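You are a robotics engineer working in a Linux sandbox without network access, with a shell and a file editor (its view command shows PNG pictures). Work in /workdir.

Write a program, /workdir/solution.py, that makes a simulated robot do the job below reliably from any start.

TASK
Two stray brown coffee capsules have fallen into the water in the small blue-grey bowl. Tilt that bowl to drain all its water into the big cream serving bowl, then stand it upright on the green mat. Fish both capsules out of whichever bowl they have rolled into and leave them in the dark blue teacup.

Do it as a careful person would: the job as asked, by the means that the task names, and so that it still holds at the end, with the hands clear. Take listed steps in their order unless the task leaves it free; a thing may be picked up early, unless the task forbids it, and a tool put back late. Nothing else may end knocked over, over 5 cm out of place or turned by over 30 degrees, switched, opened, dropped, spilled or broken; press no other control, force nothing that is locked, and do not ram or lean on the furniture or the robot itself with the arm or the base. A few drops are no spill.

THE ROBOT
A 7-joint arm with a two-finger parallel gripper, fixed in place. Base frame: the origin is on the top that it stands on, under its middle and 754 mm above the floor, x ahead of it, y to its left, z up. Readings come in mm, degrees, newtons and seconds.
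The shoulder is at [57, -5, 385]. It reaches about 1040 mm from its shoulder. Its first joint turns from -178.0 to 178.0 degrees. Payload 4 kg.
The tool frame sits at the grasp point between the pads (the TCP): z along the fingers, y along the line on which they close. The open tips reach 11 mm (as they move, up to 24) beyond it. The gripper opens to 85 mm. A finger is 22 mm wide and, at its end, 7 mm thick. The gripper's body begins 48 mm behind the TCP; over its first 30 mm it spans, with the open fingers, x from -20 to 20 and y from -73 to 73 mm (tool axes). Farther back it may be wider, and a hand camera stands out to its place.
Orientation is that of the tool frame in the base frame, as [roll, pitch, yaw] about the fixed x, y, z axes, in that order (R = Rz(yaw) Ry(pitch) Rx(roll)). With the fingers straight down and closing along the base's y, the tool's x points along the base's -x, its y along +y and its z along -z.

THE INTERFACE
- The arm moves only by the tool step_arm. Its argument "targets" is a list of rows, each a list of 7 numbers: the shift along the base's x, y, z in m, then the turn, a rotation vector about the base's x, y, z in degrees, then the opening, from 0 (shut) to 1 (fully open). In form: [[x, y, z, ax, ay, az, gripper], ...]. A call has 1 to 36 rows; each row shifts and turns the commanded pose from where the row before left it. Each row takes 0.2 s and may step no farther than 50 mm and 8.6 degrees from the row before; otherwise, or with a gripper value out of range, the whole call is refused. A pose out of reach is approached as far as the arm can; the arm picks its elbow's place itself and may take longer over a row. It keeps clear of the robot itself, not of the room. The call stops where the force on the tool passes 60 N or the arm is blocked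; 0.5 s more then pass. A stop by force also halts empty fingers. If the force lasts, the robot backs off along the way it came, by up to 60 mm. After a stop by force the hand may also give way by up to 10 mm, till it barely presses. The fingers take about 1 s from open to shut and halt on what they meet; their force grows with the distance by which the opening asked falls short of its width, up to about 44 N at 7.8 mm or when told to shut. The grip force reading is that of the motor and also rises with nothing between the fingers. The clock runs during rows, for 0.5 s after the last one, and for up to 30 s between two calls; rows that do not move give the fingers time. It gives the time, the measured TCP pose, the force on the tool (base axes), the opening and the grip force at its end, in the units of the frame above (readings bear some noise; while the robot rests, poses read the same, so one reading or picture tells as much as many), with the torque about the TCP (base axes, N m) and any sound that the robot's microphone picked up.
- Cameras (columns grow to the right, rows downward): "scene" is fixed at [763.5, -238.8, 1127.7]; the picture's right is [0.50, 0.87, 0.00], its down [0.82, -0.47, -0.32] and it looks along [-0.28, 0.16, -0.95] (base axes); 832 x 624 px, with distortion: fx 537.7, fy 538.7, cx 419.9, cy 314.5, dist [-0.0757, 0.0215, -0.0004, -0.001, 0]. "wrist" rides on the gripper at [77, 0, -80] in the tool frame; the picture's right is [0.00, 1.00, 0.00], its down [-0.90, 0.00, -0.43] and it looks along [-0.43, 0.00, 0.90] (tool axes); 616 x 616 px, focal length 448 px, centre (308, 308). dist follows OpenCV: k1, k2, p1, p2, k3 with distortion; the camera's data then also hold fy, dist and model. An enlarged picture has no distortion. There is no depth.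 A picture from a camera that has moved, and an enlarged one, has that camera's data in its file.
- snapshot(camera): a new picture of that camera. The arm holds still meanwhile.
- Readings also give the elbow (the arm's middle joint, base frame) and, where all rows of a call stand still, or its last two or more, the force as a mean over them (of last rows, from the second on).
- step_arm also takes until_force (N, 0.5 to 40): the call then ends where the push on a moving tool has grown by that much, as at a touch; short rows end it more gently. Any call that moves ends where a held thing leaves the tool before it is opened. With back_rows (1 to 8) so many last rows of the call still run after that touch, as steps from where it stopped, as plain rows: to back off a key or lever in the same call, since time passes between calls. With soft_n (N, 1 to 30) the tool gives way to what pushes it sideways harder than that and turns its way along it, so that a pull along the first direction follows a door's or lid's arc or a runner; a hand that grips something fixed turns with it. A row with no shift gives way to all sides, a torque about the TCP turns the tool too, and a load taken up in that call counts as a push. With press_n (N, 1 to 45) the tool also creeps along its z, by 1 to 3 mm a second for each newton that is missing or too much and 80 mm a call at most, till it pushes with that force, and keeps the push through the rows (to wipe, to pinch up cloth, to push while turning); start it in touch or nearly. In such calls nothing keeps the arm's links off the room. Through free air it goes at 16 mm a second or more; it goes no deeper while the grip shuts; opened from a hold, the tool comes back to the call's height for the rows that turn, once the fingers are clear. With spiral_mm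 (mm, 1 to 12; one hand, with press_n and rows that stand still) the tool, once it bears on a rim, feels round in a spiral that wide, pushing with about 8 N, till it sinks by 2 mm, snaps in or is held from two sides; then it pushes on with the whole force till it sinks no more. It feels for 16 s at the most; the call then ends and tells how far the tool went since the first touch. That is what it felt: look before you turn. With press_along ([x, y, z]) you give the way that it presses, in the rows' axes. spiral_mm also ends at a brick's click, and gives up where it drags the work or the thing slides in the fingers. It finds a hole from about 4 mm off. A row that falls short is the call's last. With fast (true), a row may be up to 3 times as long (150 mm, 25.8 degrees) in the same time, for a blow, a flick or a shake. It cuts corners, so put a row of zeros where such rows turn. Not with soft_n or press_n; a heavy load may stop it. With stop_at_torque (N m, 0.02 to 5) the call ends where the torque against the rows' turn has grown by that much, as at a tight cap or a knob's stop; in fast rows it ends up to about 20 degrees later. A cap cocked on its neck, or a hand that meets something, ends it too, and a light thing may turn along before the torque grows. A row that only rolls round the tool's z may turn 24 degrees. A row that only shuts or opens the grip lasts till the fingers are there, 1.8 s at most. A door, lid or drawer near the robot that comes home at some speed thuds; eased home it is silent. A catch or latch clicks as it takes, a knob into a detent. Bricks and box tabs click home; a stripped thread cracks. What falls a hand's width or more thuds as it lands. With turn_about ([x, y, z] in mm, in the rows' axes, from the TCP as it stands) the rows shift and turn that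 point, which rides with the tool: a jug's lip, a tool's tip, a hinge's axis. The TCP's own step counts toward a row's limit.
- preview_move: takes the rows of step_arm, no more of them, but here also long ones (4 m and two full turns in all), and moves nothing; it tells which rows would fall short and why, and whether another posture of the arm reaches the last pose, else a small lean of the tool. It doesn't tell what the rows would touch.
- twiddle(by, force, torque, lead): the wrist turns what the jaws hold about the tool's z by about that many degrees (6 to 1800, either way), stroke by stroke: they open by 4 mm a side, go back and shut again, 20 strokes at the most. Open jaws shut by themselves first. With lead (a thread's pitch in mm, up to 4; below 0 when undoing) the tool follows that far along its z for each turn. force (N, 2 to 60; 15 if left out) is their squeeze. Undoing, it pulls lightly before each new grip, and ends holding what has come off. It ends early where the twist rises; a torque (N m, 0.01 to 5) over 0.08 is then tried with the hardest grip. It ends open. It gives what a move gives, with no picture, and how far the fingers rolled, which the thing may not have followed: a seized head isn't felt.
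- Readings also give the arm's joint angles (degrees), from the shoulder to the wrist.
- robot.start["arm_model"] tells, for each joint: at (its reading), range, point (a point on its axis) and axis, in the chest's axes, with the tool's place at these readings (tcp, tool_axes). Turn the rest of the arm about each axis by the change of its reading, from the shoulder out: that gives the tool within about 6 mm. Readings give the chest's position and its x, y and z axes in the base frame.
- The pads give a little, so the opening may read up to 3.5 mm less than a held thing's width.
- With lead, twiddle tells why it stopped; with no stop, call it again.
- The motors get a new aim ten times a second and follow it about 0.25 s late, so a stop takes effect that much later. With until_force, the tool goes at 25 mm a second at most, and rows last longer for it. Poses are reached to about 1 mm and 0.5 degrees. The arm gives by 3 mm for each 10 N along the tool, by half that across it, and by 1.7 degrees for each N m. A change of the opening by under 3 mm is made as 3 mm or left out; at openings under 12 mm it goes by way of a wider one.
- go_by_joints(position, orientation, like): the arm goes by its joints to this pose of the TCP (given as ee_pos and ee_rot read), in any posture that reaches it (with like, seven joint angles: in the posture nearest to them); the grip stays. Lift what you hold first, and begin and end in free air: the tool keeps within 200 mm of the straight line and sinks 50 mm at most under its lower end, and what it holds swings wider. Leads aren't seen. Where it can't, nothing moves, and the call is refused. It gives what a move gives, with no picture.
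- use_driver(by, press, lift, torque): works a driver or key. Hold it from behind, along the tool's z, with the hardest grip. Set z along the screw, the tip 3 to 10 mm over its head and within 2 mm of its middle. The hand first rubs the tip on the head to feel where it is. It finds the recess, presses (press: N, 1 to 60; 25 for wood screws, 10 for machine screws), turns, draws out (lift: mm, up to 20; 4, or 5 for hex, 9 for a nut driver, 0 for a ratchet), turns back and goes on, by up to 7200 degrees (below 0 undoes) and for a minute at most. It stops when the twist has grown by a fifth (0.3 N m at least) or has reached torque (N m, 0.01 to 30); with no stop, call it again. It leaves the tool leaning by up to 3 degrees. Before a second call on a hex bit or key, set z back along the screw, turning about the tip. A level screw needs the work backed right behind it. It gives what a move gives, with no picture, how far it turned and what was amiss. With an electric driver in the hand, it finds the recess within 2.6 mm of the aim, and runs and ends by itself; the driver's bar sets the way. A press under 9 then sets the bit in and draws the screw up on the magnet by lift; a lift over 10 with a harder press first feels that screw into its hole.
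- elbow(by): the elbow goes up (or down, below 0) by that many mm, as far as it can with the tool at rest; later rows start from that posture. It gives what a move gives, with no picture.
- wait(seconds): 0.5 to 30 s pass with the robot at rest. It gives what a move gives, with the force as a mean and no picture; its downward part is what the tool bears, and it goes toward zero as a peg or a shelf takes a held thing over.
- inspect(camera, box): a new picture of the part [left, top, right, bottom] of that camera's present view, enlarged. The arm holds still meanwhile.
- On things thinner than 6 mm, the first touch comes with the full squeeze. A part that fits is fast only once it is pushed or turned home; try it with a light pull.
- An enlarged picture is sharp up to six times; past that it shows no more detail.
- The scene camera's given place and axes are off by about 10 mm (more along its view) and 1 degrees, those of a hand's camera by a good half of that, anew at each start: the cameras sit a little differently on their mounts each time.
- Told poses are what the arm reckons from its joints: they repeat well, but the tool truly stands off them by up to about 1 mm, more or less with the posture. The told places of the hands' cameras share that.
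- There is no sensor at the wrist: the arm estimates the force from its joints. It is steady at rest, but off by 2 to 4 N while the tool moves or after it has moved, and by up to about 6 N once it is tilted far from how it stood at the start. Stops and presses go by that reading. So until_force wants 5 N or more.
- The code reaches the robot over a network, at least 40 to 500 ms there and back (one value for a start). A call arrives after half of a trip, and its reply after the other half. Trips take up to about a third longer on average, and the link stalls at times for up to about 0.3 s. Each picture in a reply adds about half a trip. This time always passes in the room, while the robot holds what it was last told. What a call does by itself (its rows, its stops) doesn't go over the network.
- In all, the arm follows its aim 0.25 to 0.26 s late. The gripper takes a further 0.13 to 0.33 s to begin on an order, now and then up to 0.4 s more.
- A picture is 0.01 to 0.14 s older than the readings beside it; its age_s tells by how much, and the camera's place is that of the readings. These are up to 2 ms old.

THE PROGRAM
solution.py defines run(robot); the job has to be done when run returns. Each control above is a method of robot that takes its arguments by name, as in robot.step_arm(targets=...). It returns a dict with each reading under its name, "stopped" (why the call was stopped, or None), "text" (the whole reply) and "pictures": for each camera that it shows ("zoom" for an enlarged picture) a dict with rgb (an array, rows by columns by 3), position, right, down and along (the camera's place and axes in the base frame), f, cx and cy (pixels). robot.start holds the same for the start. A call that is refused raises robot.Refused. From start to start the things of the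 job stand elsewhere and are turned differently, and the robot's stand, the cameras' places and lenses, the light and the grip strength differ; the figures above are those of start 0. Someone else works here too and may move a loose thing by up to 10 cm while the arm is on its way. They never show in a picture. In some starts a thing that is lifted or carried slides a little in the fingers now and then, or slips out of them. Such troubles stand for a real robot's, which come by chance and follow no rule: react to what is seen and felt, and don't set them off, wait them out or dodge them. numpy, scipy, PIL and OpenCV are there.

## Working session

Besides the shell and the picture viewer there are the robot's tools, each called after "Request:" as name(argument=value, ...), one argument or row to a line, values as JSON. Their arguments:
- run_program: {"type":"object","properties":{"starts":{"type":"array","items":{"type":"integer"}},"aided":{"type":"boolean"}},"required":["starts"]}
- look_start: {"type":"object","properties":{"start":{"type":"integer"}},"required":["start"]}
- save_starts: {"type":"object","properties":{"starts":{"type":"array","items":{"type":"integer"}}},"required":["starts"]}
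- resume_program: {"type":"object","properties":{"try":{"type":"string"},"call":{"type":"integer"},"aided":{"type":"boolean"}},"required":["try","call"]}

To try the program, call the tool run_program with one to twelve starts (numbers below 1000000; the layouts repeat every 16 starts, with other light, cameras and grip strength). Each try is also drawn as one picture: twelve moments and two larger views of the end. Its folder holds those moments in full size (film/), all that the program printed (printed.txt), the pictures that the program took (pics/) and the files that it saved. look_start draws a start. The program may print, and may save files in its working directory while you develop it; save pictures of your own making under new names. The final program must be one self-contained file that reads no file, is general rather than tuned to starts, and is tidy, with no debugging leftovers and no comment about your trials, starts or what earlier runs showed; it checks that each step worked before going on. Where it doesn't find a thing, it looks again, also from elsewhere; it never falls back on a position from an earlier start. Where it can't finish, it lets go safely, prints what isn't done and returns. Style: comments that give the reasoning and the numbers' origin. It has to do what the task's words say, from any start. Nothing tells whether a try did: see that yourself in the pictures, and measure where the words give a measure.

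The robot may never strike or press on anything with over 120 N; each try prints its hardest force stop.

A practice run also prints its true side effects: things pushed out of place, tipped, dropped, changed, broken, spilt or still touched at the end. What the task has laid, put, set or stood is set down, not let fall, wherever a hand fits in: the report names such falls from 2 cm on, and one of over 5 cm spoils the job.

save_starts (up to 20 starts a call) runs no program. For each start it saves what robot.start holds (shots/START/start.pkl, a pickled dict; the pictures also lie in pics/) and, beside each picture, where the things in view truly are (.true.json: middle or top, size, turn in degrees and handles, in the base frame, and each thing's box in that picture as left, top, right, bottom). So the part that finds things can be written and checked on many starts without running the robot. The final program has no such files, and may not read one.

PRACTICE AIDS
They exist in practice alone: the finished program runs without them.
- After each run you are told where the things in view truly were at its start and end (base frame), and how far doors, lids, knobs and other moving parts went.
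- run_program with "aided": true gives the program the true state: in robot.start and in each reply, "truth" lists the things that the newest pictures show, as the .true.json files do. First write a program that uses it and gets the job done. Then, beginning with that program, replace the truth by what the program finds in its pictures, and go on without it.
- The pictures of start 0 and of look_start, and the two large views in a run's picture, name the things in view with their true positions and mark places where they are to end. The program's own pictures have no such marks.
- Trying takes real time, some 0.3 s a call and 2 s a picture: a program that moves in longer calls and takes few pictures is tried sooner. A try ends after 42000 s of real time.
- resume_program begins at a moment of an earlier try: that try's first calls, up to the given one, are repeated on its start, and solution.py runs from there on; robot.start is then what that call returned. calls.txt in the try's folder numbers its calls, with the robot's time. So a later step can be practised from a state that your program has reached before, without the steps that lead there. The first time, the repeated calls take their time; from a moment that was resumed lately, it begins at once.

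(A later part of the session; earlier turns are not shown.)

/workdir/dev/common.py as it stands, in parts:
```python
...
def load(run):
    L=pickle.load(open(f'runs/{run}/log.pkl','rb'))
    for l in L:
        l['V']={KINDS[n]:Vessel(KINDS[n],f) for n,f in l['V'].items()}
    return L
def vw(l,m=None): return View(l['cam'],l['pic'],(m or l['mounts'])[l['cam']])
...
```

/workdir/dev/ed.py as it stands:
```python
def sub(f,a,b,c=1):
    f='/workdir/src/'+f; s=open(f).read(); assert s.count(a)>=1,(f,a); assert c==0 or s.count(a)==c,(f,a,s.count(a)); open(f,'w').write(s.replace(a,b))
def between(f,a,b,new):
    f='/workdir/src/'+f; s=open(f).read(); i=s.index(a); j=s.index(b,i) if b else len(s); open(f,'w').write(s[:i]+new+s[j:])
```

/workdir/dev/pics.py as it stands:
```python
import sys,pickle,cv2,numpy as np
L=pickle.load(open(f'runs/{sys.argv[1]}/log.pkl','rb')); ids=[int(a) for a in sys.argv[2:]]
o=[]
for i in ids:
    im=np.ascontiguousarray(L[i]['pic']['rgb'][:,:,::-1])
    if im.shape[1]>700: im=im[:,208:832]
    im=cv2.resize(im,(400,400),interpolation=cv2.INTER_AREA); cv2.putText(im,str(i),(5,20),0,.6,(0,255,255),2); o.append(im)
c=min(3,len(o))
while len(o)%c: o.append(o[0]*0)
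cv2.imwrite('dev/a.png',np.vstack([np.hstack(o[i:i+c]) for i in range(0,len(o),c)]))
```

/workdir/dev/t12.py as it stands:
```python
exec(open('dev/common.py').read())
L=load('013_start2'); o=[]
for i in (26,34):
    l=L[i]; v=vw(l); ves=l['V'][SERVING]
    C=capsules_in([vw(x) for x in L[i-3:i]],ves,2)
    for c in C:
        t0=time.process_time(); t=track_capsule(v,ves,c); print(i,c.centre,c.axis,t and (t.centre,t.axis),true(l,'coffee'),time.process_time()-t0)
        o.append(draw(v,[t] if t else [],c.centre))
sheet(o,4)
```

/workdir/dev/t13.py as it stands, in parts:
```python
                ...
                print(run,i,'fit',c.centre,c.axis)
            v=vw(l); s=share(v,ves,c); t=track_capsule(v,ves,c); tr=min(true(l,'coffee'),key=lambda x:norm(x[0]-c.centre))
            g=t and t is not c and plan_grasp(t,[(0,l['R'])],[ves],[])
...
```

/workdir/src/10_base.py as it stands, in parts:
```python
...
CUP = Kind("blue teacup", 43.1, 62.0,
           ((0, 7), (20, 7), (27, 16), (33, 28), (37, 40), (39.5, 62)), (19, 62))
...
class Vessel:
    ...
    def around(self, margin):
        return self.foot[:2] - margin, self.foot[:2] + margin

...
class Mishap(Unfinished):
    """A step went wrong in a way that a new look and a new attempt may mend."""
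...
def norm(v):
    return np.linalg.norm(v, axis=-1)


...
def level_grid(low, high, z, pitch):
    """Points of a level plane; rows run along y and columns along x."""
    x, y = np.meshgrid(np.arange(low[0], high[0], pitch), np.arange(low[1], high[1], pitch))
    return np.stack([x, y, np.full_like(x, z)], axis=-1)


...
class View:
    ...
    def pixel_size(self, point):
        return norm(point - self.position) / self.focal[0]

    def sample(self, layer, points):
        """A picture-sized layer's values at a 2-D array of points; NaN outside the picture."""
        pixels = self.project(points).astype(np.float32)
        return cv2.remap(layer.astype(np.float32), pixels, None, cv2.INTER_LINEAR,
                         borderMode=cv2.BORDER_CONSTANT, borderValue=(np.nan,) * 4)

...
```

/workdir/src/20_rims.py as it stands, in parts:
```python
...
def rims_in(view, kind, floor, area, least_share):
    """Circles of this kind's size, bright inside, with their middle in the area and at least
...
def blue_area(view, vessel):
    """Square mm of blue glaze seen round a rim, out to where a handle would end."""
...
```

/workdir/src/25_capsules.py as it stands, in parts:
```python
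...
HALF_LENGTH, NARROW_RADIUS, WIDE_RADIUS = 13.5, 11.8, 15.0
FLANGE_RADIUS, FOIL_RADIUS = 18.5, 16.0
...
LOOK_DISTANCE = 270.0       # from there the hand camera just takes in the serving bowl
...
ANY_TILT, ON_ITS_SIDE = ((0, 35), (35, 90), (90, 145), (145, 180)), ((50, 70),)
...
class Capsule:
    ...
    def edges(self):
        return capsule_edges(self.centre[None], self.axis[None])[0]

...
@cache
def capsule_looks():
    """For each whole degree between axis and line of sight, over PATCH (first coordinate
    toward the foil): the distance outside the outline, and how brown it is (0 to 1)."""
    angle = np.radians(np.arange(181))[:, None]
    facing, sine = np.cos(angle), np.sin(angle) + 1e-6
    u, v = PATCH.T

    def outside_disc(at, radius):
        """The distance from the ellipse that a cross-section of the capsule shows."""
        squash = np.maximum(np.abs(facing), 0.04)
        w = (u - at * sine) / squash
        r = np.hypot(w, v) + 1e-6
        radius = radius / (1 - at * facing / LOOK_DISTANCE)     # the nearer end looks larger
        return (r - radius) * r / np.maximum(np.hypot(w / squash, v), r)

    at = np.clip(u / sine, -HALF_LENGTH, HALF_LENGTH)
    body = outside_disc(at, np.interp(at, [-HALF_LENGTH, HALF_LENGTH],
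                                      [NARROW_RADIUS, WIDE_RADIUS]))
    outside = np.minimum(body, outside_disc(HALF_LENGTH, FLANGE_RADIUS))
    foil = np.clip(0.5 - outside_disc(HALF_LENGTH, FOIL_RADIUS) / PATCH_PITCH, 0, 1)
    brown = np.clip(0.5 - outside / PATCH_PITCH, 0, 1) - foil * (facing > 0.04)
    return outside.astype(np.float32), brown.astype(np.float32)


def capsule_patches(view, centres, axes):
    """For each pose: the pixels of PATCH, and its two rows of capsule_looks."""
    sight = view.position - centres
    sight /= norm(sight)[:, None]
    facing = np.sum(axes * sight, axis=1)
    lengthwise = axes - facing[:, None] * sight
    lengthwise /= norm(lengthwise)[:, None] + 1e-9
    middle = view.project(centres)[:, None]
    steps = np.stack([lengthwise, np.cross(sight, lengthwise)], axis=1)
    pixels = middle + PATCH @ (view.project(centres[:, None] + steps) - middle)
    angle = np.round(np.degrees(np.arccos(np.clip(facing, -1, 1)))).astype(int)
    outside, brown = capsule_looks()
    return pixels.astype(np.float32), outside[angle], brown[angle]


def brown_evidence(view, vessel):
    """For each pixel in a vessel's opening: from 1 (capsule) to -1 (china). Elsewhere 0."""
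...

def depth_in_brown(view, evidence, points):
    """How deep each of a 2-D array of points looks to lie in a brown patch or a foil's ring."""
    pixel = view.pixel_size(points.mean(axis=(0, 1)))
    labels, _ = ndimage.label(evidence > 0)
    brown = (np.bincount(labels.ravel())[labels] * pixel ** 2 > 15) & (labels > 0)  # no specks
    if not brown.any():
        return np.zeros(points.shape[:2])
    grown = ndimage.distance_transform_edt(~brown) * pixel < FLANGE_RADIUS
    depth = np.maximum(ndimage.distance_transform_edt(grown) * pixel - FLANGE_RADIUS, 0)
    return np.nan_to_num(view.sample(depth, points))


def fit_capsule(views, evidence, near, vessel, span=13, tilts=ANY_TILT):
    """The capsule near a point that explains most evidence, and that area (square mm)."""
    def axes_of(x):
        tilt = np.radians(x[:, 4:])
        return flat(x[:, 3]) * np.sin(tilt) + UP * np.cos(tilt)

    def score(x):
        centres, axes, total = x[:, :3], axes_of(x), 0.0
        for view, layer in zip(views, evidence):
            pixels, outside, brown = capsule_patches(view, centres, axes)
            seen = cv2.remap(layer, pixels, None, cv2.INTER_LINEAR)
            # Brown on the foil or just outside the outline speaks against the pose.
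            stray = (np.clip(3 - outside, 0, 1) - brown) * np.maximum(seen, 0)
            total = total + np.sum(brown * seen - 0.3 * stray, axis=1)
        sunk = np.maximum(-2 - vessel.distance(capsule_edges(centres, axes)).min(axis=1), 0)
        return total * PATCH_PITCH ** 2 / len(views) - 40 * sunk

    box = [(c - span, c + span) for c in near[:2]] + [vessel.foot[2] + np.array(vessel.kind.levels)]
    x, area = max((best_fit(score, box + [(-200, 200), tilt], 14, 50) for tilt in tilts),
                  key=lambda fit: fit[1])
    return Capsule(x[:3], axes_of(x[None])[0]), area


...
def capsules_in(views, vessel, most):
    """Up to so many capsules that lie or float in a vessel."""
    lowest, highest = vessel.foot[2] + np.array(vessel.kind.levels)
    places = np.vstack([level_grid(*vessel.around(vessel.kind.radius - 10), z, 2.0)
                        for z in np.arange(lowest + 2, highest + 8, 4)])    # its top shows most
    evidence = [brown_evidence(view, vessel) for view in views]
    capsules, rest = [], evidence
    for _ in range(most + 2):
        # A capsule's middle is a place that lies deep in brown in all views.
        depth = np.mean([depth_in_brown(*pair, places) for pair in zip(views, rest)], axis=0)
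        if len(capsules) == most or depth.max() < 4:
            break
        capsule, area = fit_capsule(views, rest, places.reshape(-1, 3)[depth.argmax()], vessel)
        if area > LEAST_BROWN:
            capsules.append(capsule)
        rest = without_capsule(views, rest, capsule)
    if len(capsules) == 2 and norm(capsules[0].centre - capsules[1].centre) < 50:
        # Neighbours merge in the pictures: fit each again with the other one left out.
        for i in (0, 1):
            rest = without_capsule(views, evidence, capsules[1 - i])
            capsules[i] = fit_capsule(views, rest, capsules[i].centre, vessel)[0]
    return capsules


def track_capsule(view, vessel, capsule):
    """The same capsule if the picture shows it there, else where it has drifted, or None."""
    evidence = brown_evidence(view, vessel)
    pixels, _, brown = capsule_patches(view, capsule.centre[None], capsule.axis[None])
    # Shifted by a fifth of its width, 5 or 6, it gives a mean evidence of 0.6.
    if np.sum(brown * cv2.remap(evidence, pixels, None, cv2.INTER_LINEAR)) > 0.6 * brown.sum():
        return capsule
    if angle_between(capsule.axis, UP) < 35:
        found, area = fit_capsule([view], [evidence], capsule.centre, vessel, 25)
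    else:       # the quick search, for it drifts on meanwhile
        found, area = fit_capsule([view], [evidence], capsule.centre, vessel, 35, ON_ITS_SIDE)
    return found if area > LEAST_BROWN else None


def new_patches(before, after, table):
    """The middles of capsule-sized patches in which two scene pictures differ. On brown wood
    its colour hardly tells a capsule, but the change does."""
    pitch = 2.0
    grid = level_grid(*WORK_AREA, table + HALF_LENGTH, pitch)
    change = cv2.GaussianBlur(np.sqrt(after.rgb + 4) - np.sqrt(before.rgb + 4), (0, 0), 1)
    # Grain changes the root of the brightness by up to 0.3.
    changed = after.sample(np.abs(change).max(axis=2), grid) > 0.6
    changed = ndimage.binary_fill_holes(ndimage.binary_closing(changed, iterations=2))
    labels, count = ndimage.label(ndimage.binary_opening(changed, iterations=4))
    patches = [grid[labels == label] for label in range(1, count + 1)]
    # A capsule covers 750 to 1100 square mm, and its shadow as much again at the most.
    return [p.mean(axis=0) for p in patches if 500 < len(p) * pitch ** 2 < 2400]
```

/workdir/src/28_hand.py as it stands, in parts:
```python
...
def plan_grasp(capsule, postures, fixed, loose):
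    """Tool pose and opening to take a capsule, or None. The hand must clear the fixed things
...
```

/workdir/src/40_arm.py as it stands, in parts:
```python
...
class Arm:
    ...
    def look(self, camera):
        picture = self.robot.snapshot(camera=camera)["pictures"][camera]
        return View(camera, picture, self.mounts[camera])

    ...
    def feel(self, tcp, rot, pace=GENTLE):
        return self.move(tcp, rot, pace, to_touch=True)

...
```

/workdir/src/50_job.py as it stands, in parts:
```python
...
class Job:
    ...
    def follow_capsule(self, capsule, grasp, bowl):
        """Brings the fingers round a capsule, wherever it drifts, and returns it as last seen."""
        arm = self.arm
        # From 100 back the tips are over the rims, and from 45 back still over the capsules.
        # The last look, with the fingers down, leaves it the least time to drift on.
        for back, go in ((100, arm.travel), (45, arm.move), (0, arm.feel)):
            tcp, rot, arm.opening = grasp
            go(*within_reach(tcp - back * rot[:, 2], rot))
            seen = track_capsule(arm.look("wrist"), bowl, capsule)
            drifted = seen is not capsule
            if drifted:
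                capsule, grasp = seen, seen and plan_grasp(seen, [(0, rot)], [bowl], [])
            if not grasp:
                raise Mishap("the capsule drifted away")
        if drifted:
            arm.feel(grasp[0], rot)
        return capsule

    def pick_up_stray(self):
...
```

View /workdir/dev/a.png

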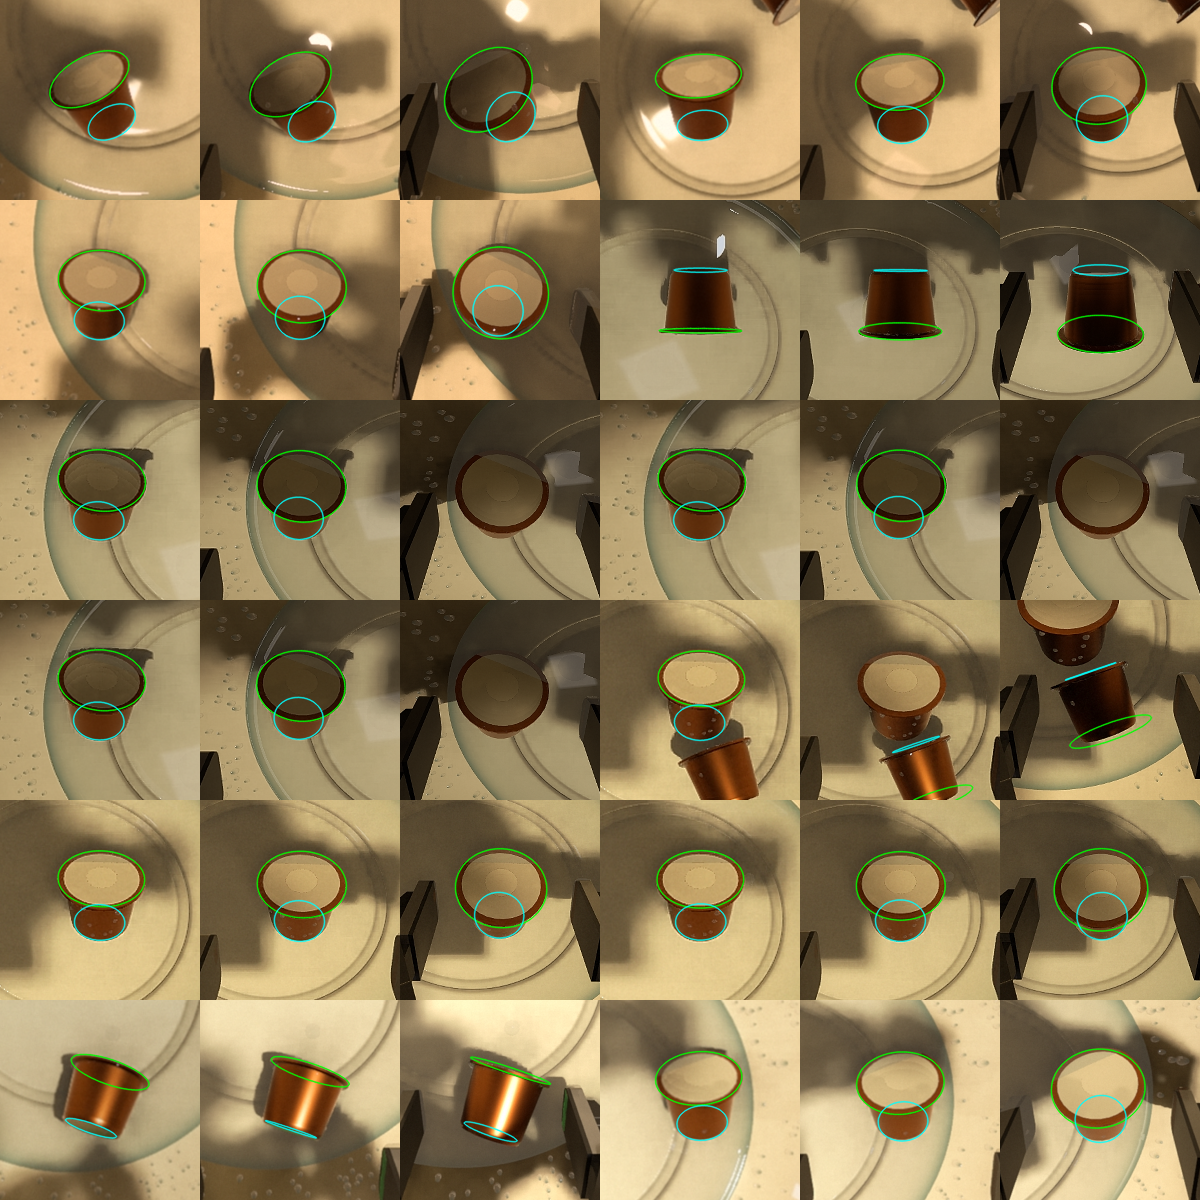

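```bash
cd /workdir && cat > /tmp/e.py <<'E'
exec(open('/workdir/dev/ed.py').read())
f='25_capsules.py'
sub(f,"def capsule_looks():","def capsule_looks(distance):")
sub(f,"radius = radius / (1 - at * facing / LOOK_DISTANCE)     #","radius = radius / (1 - at * facing / distance)      #")
sub(f,'''    sight = view.position - centres
    sight /=''','''    sight = view.position - centres
    outside, brown = capsule_looks(50 * max(round(norm(sight).mean() / 50), 2))
    sight /=''')
sub(f,'''    outside, brown = capsule_looks()
''','')
between(f,"def depth_in_brown(","def fit_capsule(",'''def depth_in_brown(view, evidence, near):
    """For each pixel, how deep it lies in a brown patch or a foil's ring near that point."""
    pixel = view.pixel_size(near)
    labels, _ = ndimage.label(evidence > 0)
    brown = (np.bincount(labels.ravel())[labels] * pixel ** 2 > 15) & (labels > 0)  # no specks
    if not brown.any():
        return np.zeros_like(evidence)
    fill = FLANGE_RADIUS / (1 - HALF_LENGTH / norm(view.position - near))
    grown = ndimage.distance_transform_edt(~brown) * pixel < fill
    return np.maximum(ndimage.distance_transform_edt(grown) * pixel - fill, 0)


''')
sub(f,"near, vessel, span=13, tilts","near, vessel, tilts")
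sub(f,"(c - span, c + span)","(c - 13, c + 13)")
sub(f,'''        depth = np.mean([depth_in_brown(*pair, places) for pair in zip(views, rest)], axis=0)
''','''        depth = np.nansum([view.sample(depth_in_brown(view, layer, places.mean((0, 1))), places)
                           for view, layer in zip(views, rest)], axis=0) / len(views)
''')
between(f,"def track_capsule(","def new_patches(",'''def drifted(view, vessel, capsule):
    """The capsule as it lies now, if the picture shows it away from its place; else None."""
    evidence = brown_evidence(view, vessel)
    layer = depth_in_brown(view, evidence, capsule.centre)
    # Shrunk by 0.3 it stays within its outline until it has moved by 4 or 5.
    if (view.sample(layer, 0.7 * capsule.edges[None] + 0.3 * capsule.centre) > 0).all():
        return None
    places = level_grid(*vessel.around(vessel.kind.radius - 10), capsule.centre[2], 2.0)
    depth = view.sample(layer, places)
    deep = depth > 7        # its middle lies 12 to 18 deep
    if not deep.any():
        return None
    # Its neighbour, 30 or more away, must not win by showing a wider side.
    near = places[deep][np.argmax(depth[deep] - 0.3 * norm(places[deep] - capsule.centre))]
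    return fit_capsule([view], [evidence], near, vessel, ON_ITS_SIDE)[0]


''')
f='50_job.py'
between(f,"            seen = track_capsule","        return capsule\n",'''            moved = drifted(arm.look("wrist"), bowl, capsule)
            if moved:
                capsule, grasp = moved, plan_grasp(moved, [(0, rot)], [bowl], [])
            if not grasp:
                self.tried.append(rot[:, 1])
                raise Mishap("the capsule drifted out of this hand pose's reach")
        if moved:
            arm.feel(grasp[0], rot)
''')
E
python3 /tmp/e.py; sed -i 's/t=track_capsule(v,ves,c)/t=drifted(v,ves,c) or c/' dev/t13.py dev/t12.py; python3 dev/t13.py 48 014 | grep -v "same"; python3 dev/t12.py; grep -n -B12 -A8 "held thing left" runs/014_start0/log.txt | grep -v wait | sed -E 's/(washing|serving|teacup)\[[^ ]* ?//g; s/ q\[[^]]*\]//; s/ +/ /g' | cut -c1-160
```

```text
014_start0 23 fit [ 817.  -121.6   27.9] [0.7 0.7 0.4]
     23 0.71 (array([ 816. , -122.3,   24.3]), array([0.6, 0.7, 0.4]), False) (array([ 818., -122.,   29.]), 65)
     24 0.6 (array([ 815.6, -122.9,   26.3]), array([0.7, 0.7, 0.3]), True) (array([ 818., -122.,   29.]), 65)
     25 0.38 (array([ 814.4, -123.5,   26.1]), array([0.6, 0.7, 0.3]), True) (array([ 818., -122.,   29.]), 65)
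014_start0 29 fit [ 835.9 -113.5   26.8] [0.7 0.6 0.4]
014_start0 39 fit [ 902.4 -112.8   27.3] [-0.2 -0.9  0.4]
014_start11 23 fit [720.8   4.8  28.4] [-0.4 -0.8  0.4]
     25 0.71 (array([713.7,  -6.9,  20.8]), array([-0.4, -0.8,  0.3]), True) (array([720.,   4.,  29.]), 63)
014_start11 33 fit [644.   21.2  27.6] [0.5 0.8 0.4]
     34 0.45 (array([641.9,  19.3,  25.3]), array([0.6, 0.8, 0.3]), True) (array([645.,  22.,  29.]), 67)
     35 0.03 (array([641.2,  17.8,  25.4]), array([0.6, 0.7, 0.4]), True) (array([645.,  22.,  29.]), 67)
014_start11 39 fit [643.9  21.4  27.7] [0.5 0.8 0.4]
     40 0.5 (array([642.2,  19.6,  25.5]), array([0.5, 0.8, 0.3]), True) (array([645.,  22.,  29.]), 67)
     41 -0.09 (array([640.4,  17.4,  24.9]), array([0.6, 0.7, 0.4]), True) (array([645.,  22.,  29.]), 67)
014_start11 45 fit [644.2  21.3  27.9] [0.5 0.8 0.3]
     46 0.45 (array([641.8,  19.4,  25.3]), array([0.6, 0.8, 0.3]), True) (array([645.,  22.,  29.]), 67)
     47 -0.13 (array([641.1,  18.3,  25.7]), array([0.6, 0.7, 0.4]), True) (array([645.,  22.,  29.]), 67)
014_start12 23 fit [749.9 -25.3  21.5] [ 0.9 -0.1  0.4]
     25 0.57 (array([732.3, -30.5,  27.7]), array([-0.9, -0.3,  0.3]), True) (array([750., -25.,  23.]), 65)
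014_start12 33 fit [750.  -25.2  21.2] [ 0.9 -0.1  0.4]
014_start12 42 fit [754.2 -28.   21.3] [ 0.9 -0.   0.4]
014_start7 23 fit [752.3 -83.9  29.9] [ 0.2 -0.9 -0.5]
014_start7 33 fit [ 845.8 -143.1   30.7] [0.3 0.9 0.4]
26 [949.6 -48.4  18.9] [-0.7  0.7  0. ] (array([946.2, -67.2,  18.8]), array([0.6, 0.7, 0.3])) [(array([948., -64.,  23.]), 55), (array([ 895., -112.,   23.]), 56)] 0.16078786000000012
34 [ 870.4 -107.5   22.6] [ 0.1 -0.9  0.5] (array([863.4, -89.6,  22.7]), array([-0.9,  0.3,  0.3])) [(array([886., -52.,  23.]), 56), (array([867., -97.,  23.]), 54)] 0.1461552399999997
34 [926.3 -43.2  30.8] [0.5 0.7 0.5] (array([885.7, -52.4,  20.9]), array([0.5, 0.7, 0.5])) [(array([886., -52.,  23.]), 56), (array([867., -97.,  23.]), 54)] 0.12398904000000055
72-72 look_into<fish_capsule cpu0.1 step 11 t138 [ 822.6 -103.6 233.3] [167 -5 61] F[-0.8 -0.8 0.5] ask85 w85.1 f0.1 
74-74 look_into<fish_capsule cpu0.0 PIC#22 wrist coffee [818,-122,29]/65 coffee [902,-115,29]/65
75-75 follow_capsule<fish_capsule cpu5.9 step 6 t147 [ 797.1 -122.2 180. ] [175 -8 21] F[-0.8 0. 1.6] ask62 w62.5 f0.1 
76-76 follow_capsule<fish_capsule cpu0.0 step 1 t148 [ 799.3 -123.5 144.2] [175 -9 21] F[-0.3 0.6 2. ] ask62 w62.5 f0.0 
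77-77 follow_capsule<fish_capsule cpu0.0 PIC#23 wrist coffee [818,-122,29]/65 coffee [902,-115,29]/65
78-78 follow_capsule<fish_capsule cpu0.0 step 2 t149 [ 807.2 -124.2 85.8] [175 -9 21] F[-0.2 -0.7 0.3] ask62 w62.5 f0.1 
79-79 follow_capsule<fish_capsule cpu0.0 PIC#24 wrist coffee [818,-122,29]/65 coffee [902,-115,29]/65
80-80 follow_capsule<fish_capsule cpu0.2 step 4 t152 [ 813.9 -126.5 41.3] [175 -9 21] F[-1.4 -0.2 0.5] ask62 w62.5 f0.1 
81-81 follow_capsule<fish_capsule cpu0.0 PIC#25 wrist coffee [818,-122,29]/65 coffee [902,-115,29]/65
82-82 follow_capsule<fish_capsule cpu0.2 step 1 t153 [ 814.5 -125.3 44.4] [175 -9 21] F[-1.4 0.7 -0.6] ask62 w62.5 f0.1 
83-83 take_capsule<fish_capsule cpu0.0 step 1 t155 [ 814.6 -125.4 44.4] [175 -9 21] F[-1.5 0.7 -0.7] ask34 w38.1 f21.0 
84:84 take_capsule<fish_capsule cpu0.0 step 4 t156 [ 798. -122.4 132.5] [175 -9 21] F[-0.5 0. 0.2] ask34 w34.4 f0.1 stopped in row 4: the held thing left the to
85-85 take_capsule<fish_capsule cpu0.0 step 2 t157 [ 798.1 -122.4 132.2] [175 -9 21] F[-0.4 0.1 0.2] ask34 w34.4 f0.0 
86-86 free_hand<work cpu0.0 step 1 t158 [ 798.2 -122.4 132.1] [175 -9 21] F[-0.5 0. 0.3] ask40 w40.3 f0.0 
87-87 free_hand<work cpu0.0 step 2 t159 [ 789.3 -121.6 179.8] [175 -9 21] F[0.5 0.6 0.1] ask40 w40.3 f0.1 
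88-88 look_into<fish_capsule cpu0.0 step 6 t161 [ 821.8 -104.8 234.9] [167 -5 61] F[-1. 1. -1.2] ask85 w85.1 f0.0 
90-90 look_into<fish_capsule cpu0.0 PIC#26 wrist coffee [837,-114,29]/65 coffee [902,-115,29]/65
91-91 look_into<fish_capsule cpu0.2 step 11 t165 [ 825.1 -125. 235.8] [-180 -16 -10] F[-0.8 0.4 0.9] ask85 w85.1 f0.1 
```

```bash
cd /workdir && sed -n 80,112p runs/014_start12/log.txt | grep -v wait | sed -E 's/(washing|serving)\[[^ ]* ?//g; s/ q\[[^]]*\]//; s/ +/ /g' | cut -c1-170; python3 dev/pics.py 014_start12 26 27 28 36
```

```text
80 follow_capsule<fish_capsule cpu0.1 step 5 t154 [715.2 -38.7 40.6] [-180 0 -2] F[-1.6 -0.2 1.2] ask62 w61.9 f0.1 
81 follow_capsule<fish_capsule cpu0.0 PIC#25 wrist coffee [711,-35,24]/120 teacup[742,234,21]/0 coffee [750,-25,23]/65
82 take_capsule<fish_capsule cpu0.1 step 1 t156 [715.5 -38.5 41. ] [-180 0 -2] F[-1.5 -0.7 -0.6] ask34 w35.6 f24.5 
83 take_capsule<fish_capsule cpu0.0 step 4 t158 [714.8 -38.3 130.6] [-180 0 -2] F[-1. -0.2 0.7] ask34 w35.6 f25.3 
84 put_in_cup<move_capsule cpu0.4 step 2 t159 [715.2 -38.3 179.1] [-180 0 -2] F[-1.2 -0.2 -1. ] ask34 w35.6 f24.9 
85 put_in_cup<move_capsule cpu0.0 step 12 t162 [739.4 243.6 179.7] [-180 -16 20] F[-1.1 -1.3 -1.5] ask34 w35.6 f25.4 
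86 put_in_cup<move_capsule cpu0.0 step 1 t163 [739.1 243.6 161.2] [-180 -16 20] F[-1.5 -1.5 -0.3] ask34 w35.6 f25.3 
87 put_in_cup<move_capsule cpu0.0 PIC#26 wrist coffee [737,241,143]/106 teacup[742,234,21]/0 coffee [750,-25,23]/65
88 put_in_cup<move_capsule cpu0.1 step 10 t169 [739.9 243.8 42.9] [-180 -16 20] F[-1.2 -0.1 0.6] ask34 w35.6 f24.9 
89 put_in_cup<move_capsule cpu0.0 step 1 t170 [739.8 243.7 42.9] [-180 -16 20] F[-0.5 -0.1 0.5] ask41 w41.0 f0.1 
90 put_in_cup<move_capsule cpu0.0 step 6 t172 [739.3 243.7 112.8] [-180 -16 20] F[ 0.3 -1.2 -0.8] ask41 w41.0 f0.0 
91 look_into<move_capsule cpu0.0 step 2 t174 [739.4 243.7 179.6] [-180 -16 20] F[ 0. -0.2 -0.5] ask85 w85.3 f0.1 
92 look_into<move_capsule cpu0.0 step 11 t177 [742.8 225.4 192.7] [-176 -1 -50] F[-1.6 0. -0.1] ask85 w85.3 f0.1 
94 look_into<move_capsule cpu0.0 PIC#27 wrist coffee [738,239,13]/78 teacup[742,234,21]/0 coffee [750,-25,23]/65
95 look_into<move_capsule cpu0.1 step 11 t181 [743. 244.3 194.3] [-180 -6 20] F[ 0.4 -1.7 -1.1] ask85 w85.3 f0.1 
97 look_into<move_capsule cpu0.0 PIC#28 wrist coffee [738,239,13]/78 teacup[742,234,21]/0 coffee [750,-25,23]/65
98 look_into<move_capsule cpu0.1 step 11 t186 [729.2 260.1 193. ] [176 -1 90] F[-0.2 -0.6 0.3] ask85 w85.3 f0.0 
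100 look_into<move_capsule cpu0.0 PIC#29 wrist coffee [738,239,13]/78 teacup[742,234,21]/0 coffee [750,-25,23]/65 teacup[505,329,21]/0
101 look_into<fish_capsule cpu1.0 step 7 t190 [741.2 8.2 230.9] [-180 0 69] F[-1.2 -1.5 -1. ] ask85 w85.3 f0.1 
103 look_into<fish_capsule cpu0.0 PIC#30 wrist coffee [738,239,13]/78 teacup[742,234,21]/0 coffee [750,-25,23]/65
104 look_into<fish_capsule cpu0.1 step 11 t194 [754.9 -10.6 230.9] [-180 0 -1] F[-0.8 -0.9 -1. ] ask85 w85.3 f0.1 
106 look_into<fish_capsule cpu0.0 PIC#31 wrist coffee [738,239,13]/78 teacup[742,234,21]/0 coffee [750,-25,23]/65
107 look_into<fish_capsule cpu0.1 step 11 t199 [741.5 -29. 231.3] [-180 0 -71] F[-0.7 -0.8 0.2] ask85 w85.3 f0.1 
109 look_into<fish_capsule cpu0.0 PIC#32 wrist coffee [738,239,13]/78 teacup[742,234,21]/0 coffee [750,-25,23]/65
110 follow_capsule<fish_capsule cpu1.1 step 10 t204 [746.2 -27.8 178.8] [-180 0 -2] F[-0.8 0.2 1.3] ask62 w62.3 f0.0 
111 follow_capsule<fish_capsule cpu0.0 step 2 t205 [746.2 -27.6 132.6] [-180 0 -2] F[-2.1 -0.6 1. ] ask62 w62.3 f0.1 
112 follow_capsule<fish_capsule cpu0.0 PIC#33 wrist coffee [738,239,13]/78 teacup[742,234,21]/0 coffee [750,-25,23]/65
```

View /workdir/dev/a.png

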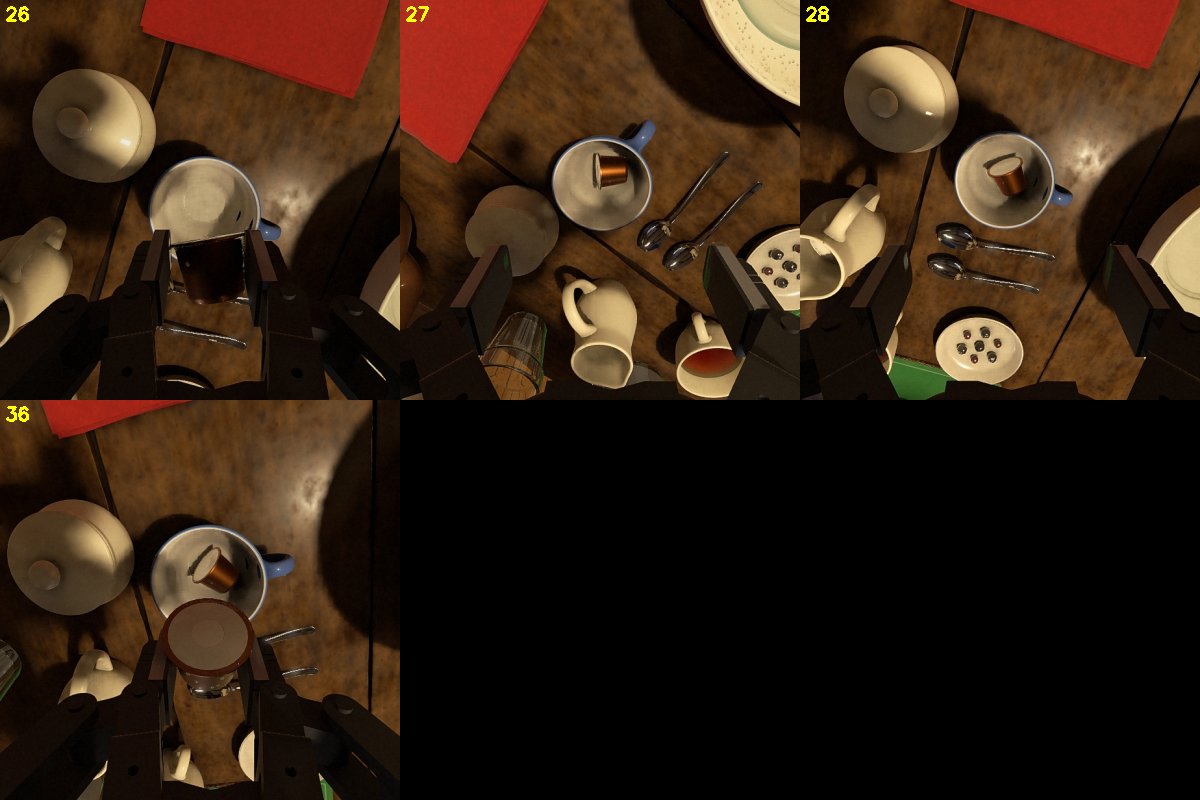

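```bash
cd /workdir && cat > dev/t14.py <<'E'
exec(open('dev/common.py').read())
for run in [r.split('/')[1] for p in sys.argv[1:] for r in sorted(glob.glob(f'runs/{p}*/log.pkl'))]:
    L=load(run); cup=L[12]['V'][CUP]
    for i,l in enumerate(L):
        if l['name'].startswith(('put_in','look_into<move_capsule','hover<put')):
            v=vw(l); F=rims_in(v,CUP,l['table'],cup.around(110),0.3)
            print(run,i,l['name'][:6],[(round(float(norm(s.vessel.foot-cup.foot))),round(s.share,2),round(float(s.radius),1),round(blue_area(v,s.vessel))) for s in F])
E
python3 dev/t14.py 013 014 012_start5 010; for r in runs/01[2-4]*; do echo $r $(grep "take_bowl.*ask0" $r/log.txt | head -1 | grep -o "w[0-9.]* f[0-9.]*") :: $(grep "take_capsule" $r/log.txt | grep " step 1 " | grep -o "ask[0-9]* w[0-9.]* f[0-9][0-9]\.[0-9]*"); done
```

```text
013_start10 33 hover< [(1, 0.86, 43.3, 124), (59, 0.46, 45.0, 0)]
013_start10 34 look_i [(1, 0.83, 44.0, 546), (83, 0.34, 42.2, 0), (51, 0.33, 42.0, 0)]
013_start10 35 look_i [(0, 1.0, 43.3, 275), (102, 0.35, 43.0, 0), (57, 0.33, 43.5, 0)]
013_start10 36 look_i [(0, 0.96, 43.3, 516), (79, 0.38, 41.5, 0), (95, 0.36, 44.2, 0)]
013_start10 41 hover< [(1, 0.77, 43.7, 187), (102, 0.43, 45.1, 0), (106, 0.37, 43.3, 0), (34, 0.33, 41.4, 0)]
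013_start10 42 look_i [(0, 0.8, 43.7, 550), (81, 0.38, 42.9, 0), (117, 0.33, 41.5, 0), (104, 0.33, 43.5, 0), (73, 0.31, 41.2, 0)]
013_start10 43 look_i [(0, 1.0, 43.3, 246), (35, 0.36, 43.3, 211), (60, 0.3, 44.8, 0)]
013_start10 44 look_i [(0, 0.97, 43.3, 514), (95, 0.38, 44.0, 0), (79, 0.36, 41.5, 0)]
013_start2 42 look_i [(0, 0.9, 43.3, 526)]
013_start2 43 look_i [(1, 0.88, 43.2, 304), (118, 0.44, 43.9, 0), (103, 0.38, 43.3, 0), (26, 0.3, 45.1, 0)]
013_start2 44 look_i [(1, 0.99, 43.3, 219), (120, 0.53, 44.0, 0), (51, 0.3, 42.1, 0), (83, 0.3, 42.7, 0)]
013_start5 27 hover< [(1, 0.76, 43.3, 267)]
013_start5 28 look_i [(1, 1.0, 43.3, 425)]
013_start5 29 look_i [(1, 0.93, 43.2, 327)]
013_start5 30 look_i [(1, 0.93, 43.3, 229)]
013_start5 35 hover< [(1, 0.7, 43.0, 212)]
013_start5 36 look_i [(1, 1.0, 43.3, 386)]
013_start5 37 look_i [(1, 0.94, 43.2, 366), (82, 0.32, 42.2, 0)]
013_start5 38 look_i [(1, 0.92, 43.4, 193)]
013_start7 24 hover< [(0, 0.83, 43.0, 352)]
013_start7 25 look_i [(1, 0.93, 43.4, 255)]
013_start7 26 look_i [(0, 1.0, 43.2, 139)]
013_start7 27 look_i [(1, 1.0, 43.4, 363)]
013_start7 32 hover< [(0, 1.0, 43.2, 316), (18, 0.37, 43.6, 0)]
013_start7 33 look_i [(1, 0.94, 43.4, 238)]
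013_start7 34 look_i [(0, 1.0, 43.2, 176)]
013_start7 35 look_i [(1, 1.0, 43.4, 395)]
013_start7 43 look_i [(1, 0.95, 43.4, 212)]
013_start7 44 look_i [(0, 1.0, 43.2, 154)]
013_start7 45 look_i [(0, 1.0, 43.3, 393)]
014_start0 32 put_in [(1, 0.69, 43.1, 246), (96, 0.3, 42.0, 0)]
014_start0 33 look_i [(1, 0.97, 43.6, 257), (114, 0.33, 41.1, 0)]
014_start0 34 look_i [(0, 0.99, 43.4, 215)]
014_start0 35 look_i [(1, 1.0, 43.5, 348)]
014_start0 42 put_in [(0, 0.72, 43.2, 260), (109, 0.32, 42.8, 0)]
014_start0 43 look_i [(0, 0.98, 43.6, 287)]
014_start0 44 look_i [(0, 1.0, 43.4, 224)]
014_start0 45 look_i [(1, 1.0, 43.5, 333)]
014_start11 26 put_in [(1, 0.72, 43.0, 132)]
014_start11 27 look_i [(1, 0.97, 43.3, 400), (81, 0.31, 43.6, 0)]
014_start11 28 look_i [(1, 0.85, 43.1, 201), (57, 0.31, 41.2, 0)]
014_start11 29 look_i [(1, 0.87, 43.3, 597), (134, 0.33, 41.1, 0)]
014_start12 26 put_in [(0, 0.7, 43.4, 254), (110, 0.42, 45.2, 0), (94, 0.37, 43.1, 0), (124, 0.32, 44.0, 0)]
014_start12 27 look_i [(1, 0.85, 44.1, 511)]
014_start12 28 look_i [(1, 0.92, 43.2, 267), (105, 0.54, 45.0, 0), (101, 0.32, 44.0, 0)]
014_start12 29 look_i [(1, 0.99, 43.2, 247), (108, 0.61, 43.2, 0), (31, 0.32, 42.9, 0), (70, 0.3, 41.3, 0)]
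014_start12 36 put_in [(110, 0.77, 41.0, 0), (1, 0.61, 43.8, 436), (32, 0.37, 43.9, 0), (102, 0.34, 45.4, 0)]
014_start12 37 put_in [(104, 0.54, 43.0, 125), (2, 0.54, 42.6, 0), (82, 0.48, 43.6, 0), (75, 0.4, 41.5, 0), (102, 0.35, 41.3, 0)]
014_start12 38 put_in [(102, 0.37, 41.2, 0), (73, 0.33, 41.3, 0)]
014_start12 45 put_in [(1, 0.96, 43.1, 248), (59, 0.33, 41.4, 0), (104, 0.32, 40.9, 0), (27, 0.32, 44.9, 0), (73, 0.3, 42.2, 0)]
014_start12 46 put_in [(1, 0.55, 43.1, 305), (59, 0.45, 41.6, 0), (61, 0.42, 44.9, 0), (90, 0.36, 43.9, 0), (149, 0.33, 41.1, 0)]
014_start12 47 look_i [(2, 0.81, 44.1, 510), (136, 0.31, 42.6, 0), (69, 0.3, 45.2, 0)]
014_start12 48 look_i [(1, 0.88, 43.2, 265), (106, 0.53, 45.0, 0), (103, 0.33, 44.5, 0), (135, 0.3, 44.3, 0)]
014_start12 49 look_i [(1, 0.98, 43.2, 243), (108, 0.63, 43.2, 0), (83, 0.38, 41.9, 0)]
014_start7 26 put_in [(0, 0.75, 42.9, 205), (76, 0.37, 40.8, 0)]
014_start7 27 look_i [(1, 0.97, 43.4, 226)]
014_start7 28 look_i [(0, 1.0, 43.2, 165)]
014_start7 29 look_i [(0, 1.0, 43.3, 366), (84, 0.32, 44.3, 0)]
014_start7 36 put_in []
014_start7 37 look_i [(1, 0.95, 43.3, 237)]
014_start7 38 look_i [(0, 1.0, 43.2, 125)]
014_start7 39 look_i [(1, 1.0, 43.4, 378)]
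010_start3 36 look_i [(1, 0.91, 43.4, 527)]
010_start3 37 look_i [(1, 0.93, 43.2, 178)]
010_start3 38 look_i [(1, 0.98, 43.4, 436), (96, 0.32, 43.2, 0)]
010_start3 51 look_i [(1, 1.0, 43.4, 389), (100, 0.32, 42.4, 0)]
010_start3 52 look_i [(1, 0.95, 43.4, 294)]
010_start3 53 look_i [(1, 0.85, 43.2, 183), (35, 0.31, 40.8, 400)]
010_start3 54 look_i [(1, 0.96, 43.6, 497), (34, 0.33, 41.3, 248)]
runs/012_start0 w4.8 f41.7 ::
runs/012_start2 w3.8 f39.4 ::
runs/012_start5 w3.9 f22.8 ::
runs/012_start6 w4.0 f40.1 ::
runs/013_start10 w4.0 f21.6 :: ask30 w34.1 f17.4 ask26 w30.4 f16.2
runs/013_start2 w3.8 f39.5 ::
runs/013_start5 w3.9 f22.8 :: ask26 w30.8 f14.9 ask26 w30.0 f15.0
runs/013_start7 w4.0 f22.6 :: ask26 w30.8 f15.0 ask26 w29.1 f17.7
runs/014_start0 w4.4 f41.6 :: ask34 w38.1 f21.0 ask26 w30.3 f17.2 ask26 w29.6 f20.8
runs/014_start11 w4.0 f25.5 :: ask26 w30.4 f15.0
runs/014_start12 w4.0 f23.1 :: ask34 w35.6 f24.5 ask26 w29.9 f17.9 ask34 w36.4 f16.1
runs/014_start7 w4.0 f22.5 :: ask26 w30.4 f14.8 ask26 w30.4 f14.3
```

```bash
cd /workdir && python3 dev/pics.py 014_start7 36 26 && cat > solution.py <<'E'
def run(robot):
    def s(r,n,g):
        o=robot.step_arm(targets=[[*r,0,0,0,g/85]]*n); print(o['ee_pos'],o['grip_width'],o['finger_force'],o['stopped'],o.get('sound'))
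    s([0,0,0],1,26)
    s([-.004,.001,.022],4,26)
    robot.snapshot(camera='wrist')
    s([0,0,0],1,0)
    s([0,0,0],10,0)
    s([.004,-.001,-.022],4,0)
    s([0,0,0],1,50)
    s([-.004,.001,.022],4,50)
    robot.snapshot(camera='wrist')
E
```

```text
(no output)
```

View /workdir/dev/a.png

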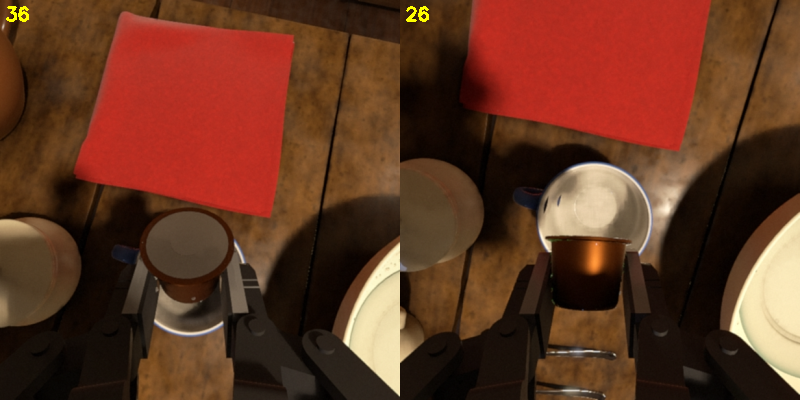

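Request:
resume_program(
  try="014_start0",
  call=82,
  aided=true,
)

```text
start 0: the program ran to its end; ended at 164 s after 9 calls; force stops 0; side effects: none; picture: runs/015_start0/film.png
truly, at the start (base frame, mm): washing-up bowl middle [447.0, -84.0, 26.0], turned -6.0 degrees; serving bowl middle [853.0, -130.0, 46.0], turned -2.0 degrees; table mat top [339.0, 179.0, 2.0], turned -6.0 degrees; coffee capsule middle [467.0, -86.0, 28.0], turned -28.0 degrees; teacup middle [820.0, 91.0, 27.0], turned 107.0 degrees; coffee capsule middle [427.0, -82.0, 28.0], turned -25.0 degrees
truly, at the end (base frame, mm): washing-up bowl middle [340.0, 181.0, 32.0], turned -98.0 degrees; serving bowl middle [853.0, -130.0, 46.0], turned -2.0 degrees; table mat top [339.0, 179.0, 2.0], turned -6.0 degrees; coffee capsule middle [817.0, -129.0, 29.0], turned -78.0 degrees; teacup middle [820.0, 91.0, 27.0], turned 107.0 degrees; coffee capsule middle [902.0, -115.0, 29.0], turned 146.0 degrees; teaspoon middle [684.0, 113.0, 3.0], turned 88.0 degrees; teaspoon middle [639.0, 118.0, 3.0], turned 84.0 degrees; napkin middle [1005.0, 110.0, -3.0], its own corners [[899.0, 14.0, -4.0], [905.0, 14.0, -3.0], [903.0, 21.0, -2.0], [901.0, 25.0, 0.0]], 26% lying open; blueberry middle [561.0, 101.0, 6.0], turned -6.0 degrees; sugar bowl lid middle [821.0, 224.0, 72.0], turned -6.0 degrees; sugar bowl middle [821.0, 224.0, 28.0], turned -6.0 degrees; blueberry middle [523.0, 84.0, 6.0], turned 154.0 degrees; blueberry middle [537.0, 103.0, 6.0], turned -126.0 degrees; berry dish middle [537.0, 103.0, 6.0], turned -6.0 degrees; blueberry middle [527.0, 125.0, 6.0], turned 74.0 degrees
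truly, parts that move: clip jar clasp turns from 0 (shut) to 140 (open) degrees: 0 at the start, 0 to 0 on the way, 0 at the end; clip jar lid turns from 0 (shut) to 215 (open) degrees: -0 at the start, -0 to -0 on the way, -0 at the end
[814.6, -125.4, 44.4] 36.3 36.2 None None
[797.7, -120.4, 131.3] 34.8 41.8 None None
[798.4, -121.0, 131.5] 34.8 42.0 None None
[798.4, -121.0, 131.7] 34.8 41.2 None None
[814.2, -124.9, 44.2] 33.7 37.0 None None
[813.9, -124.8, 44.2] 50.3 0.1 None None
[798.3, -121.6, 132.9] 50.3 0.0 None None
```

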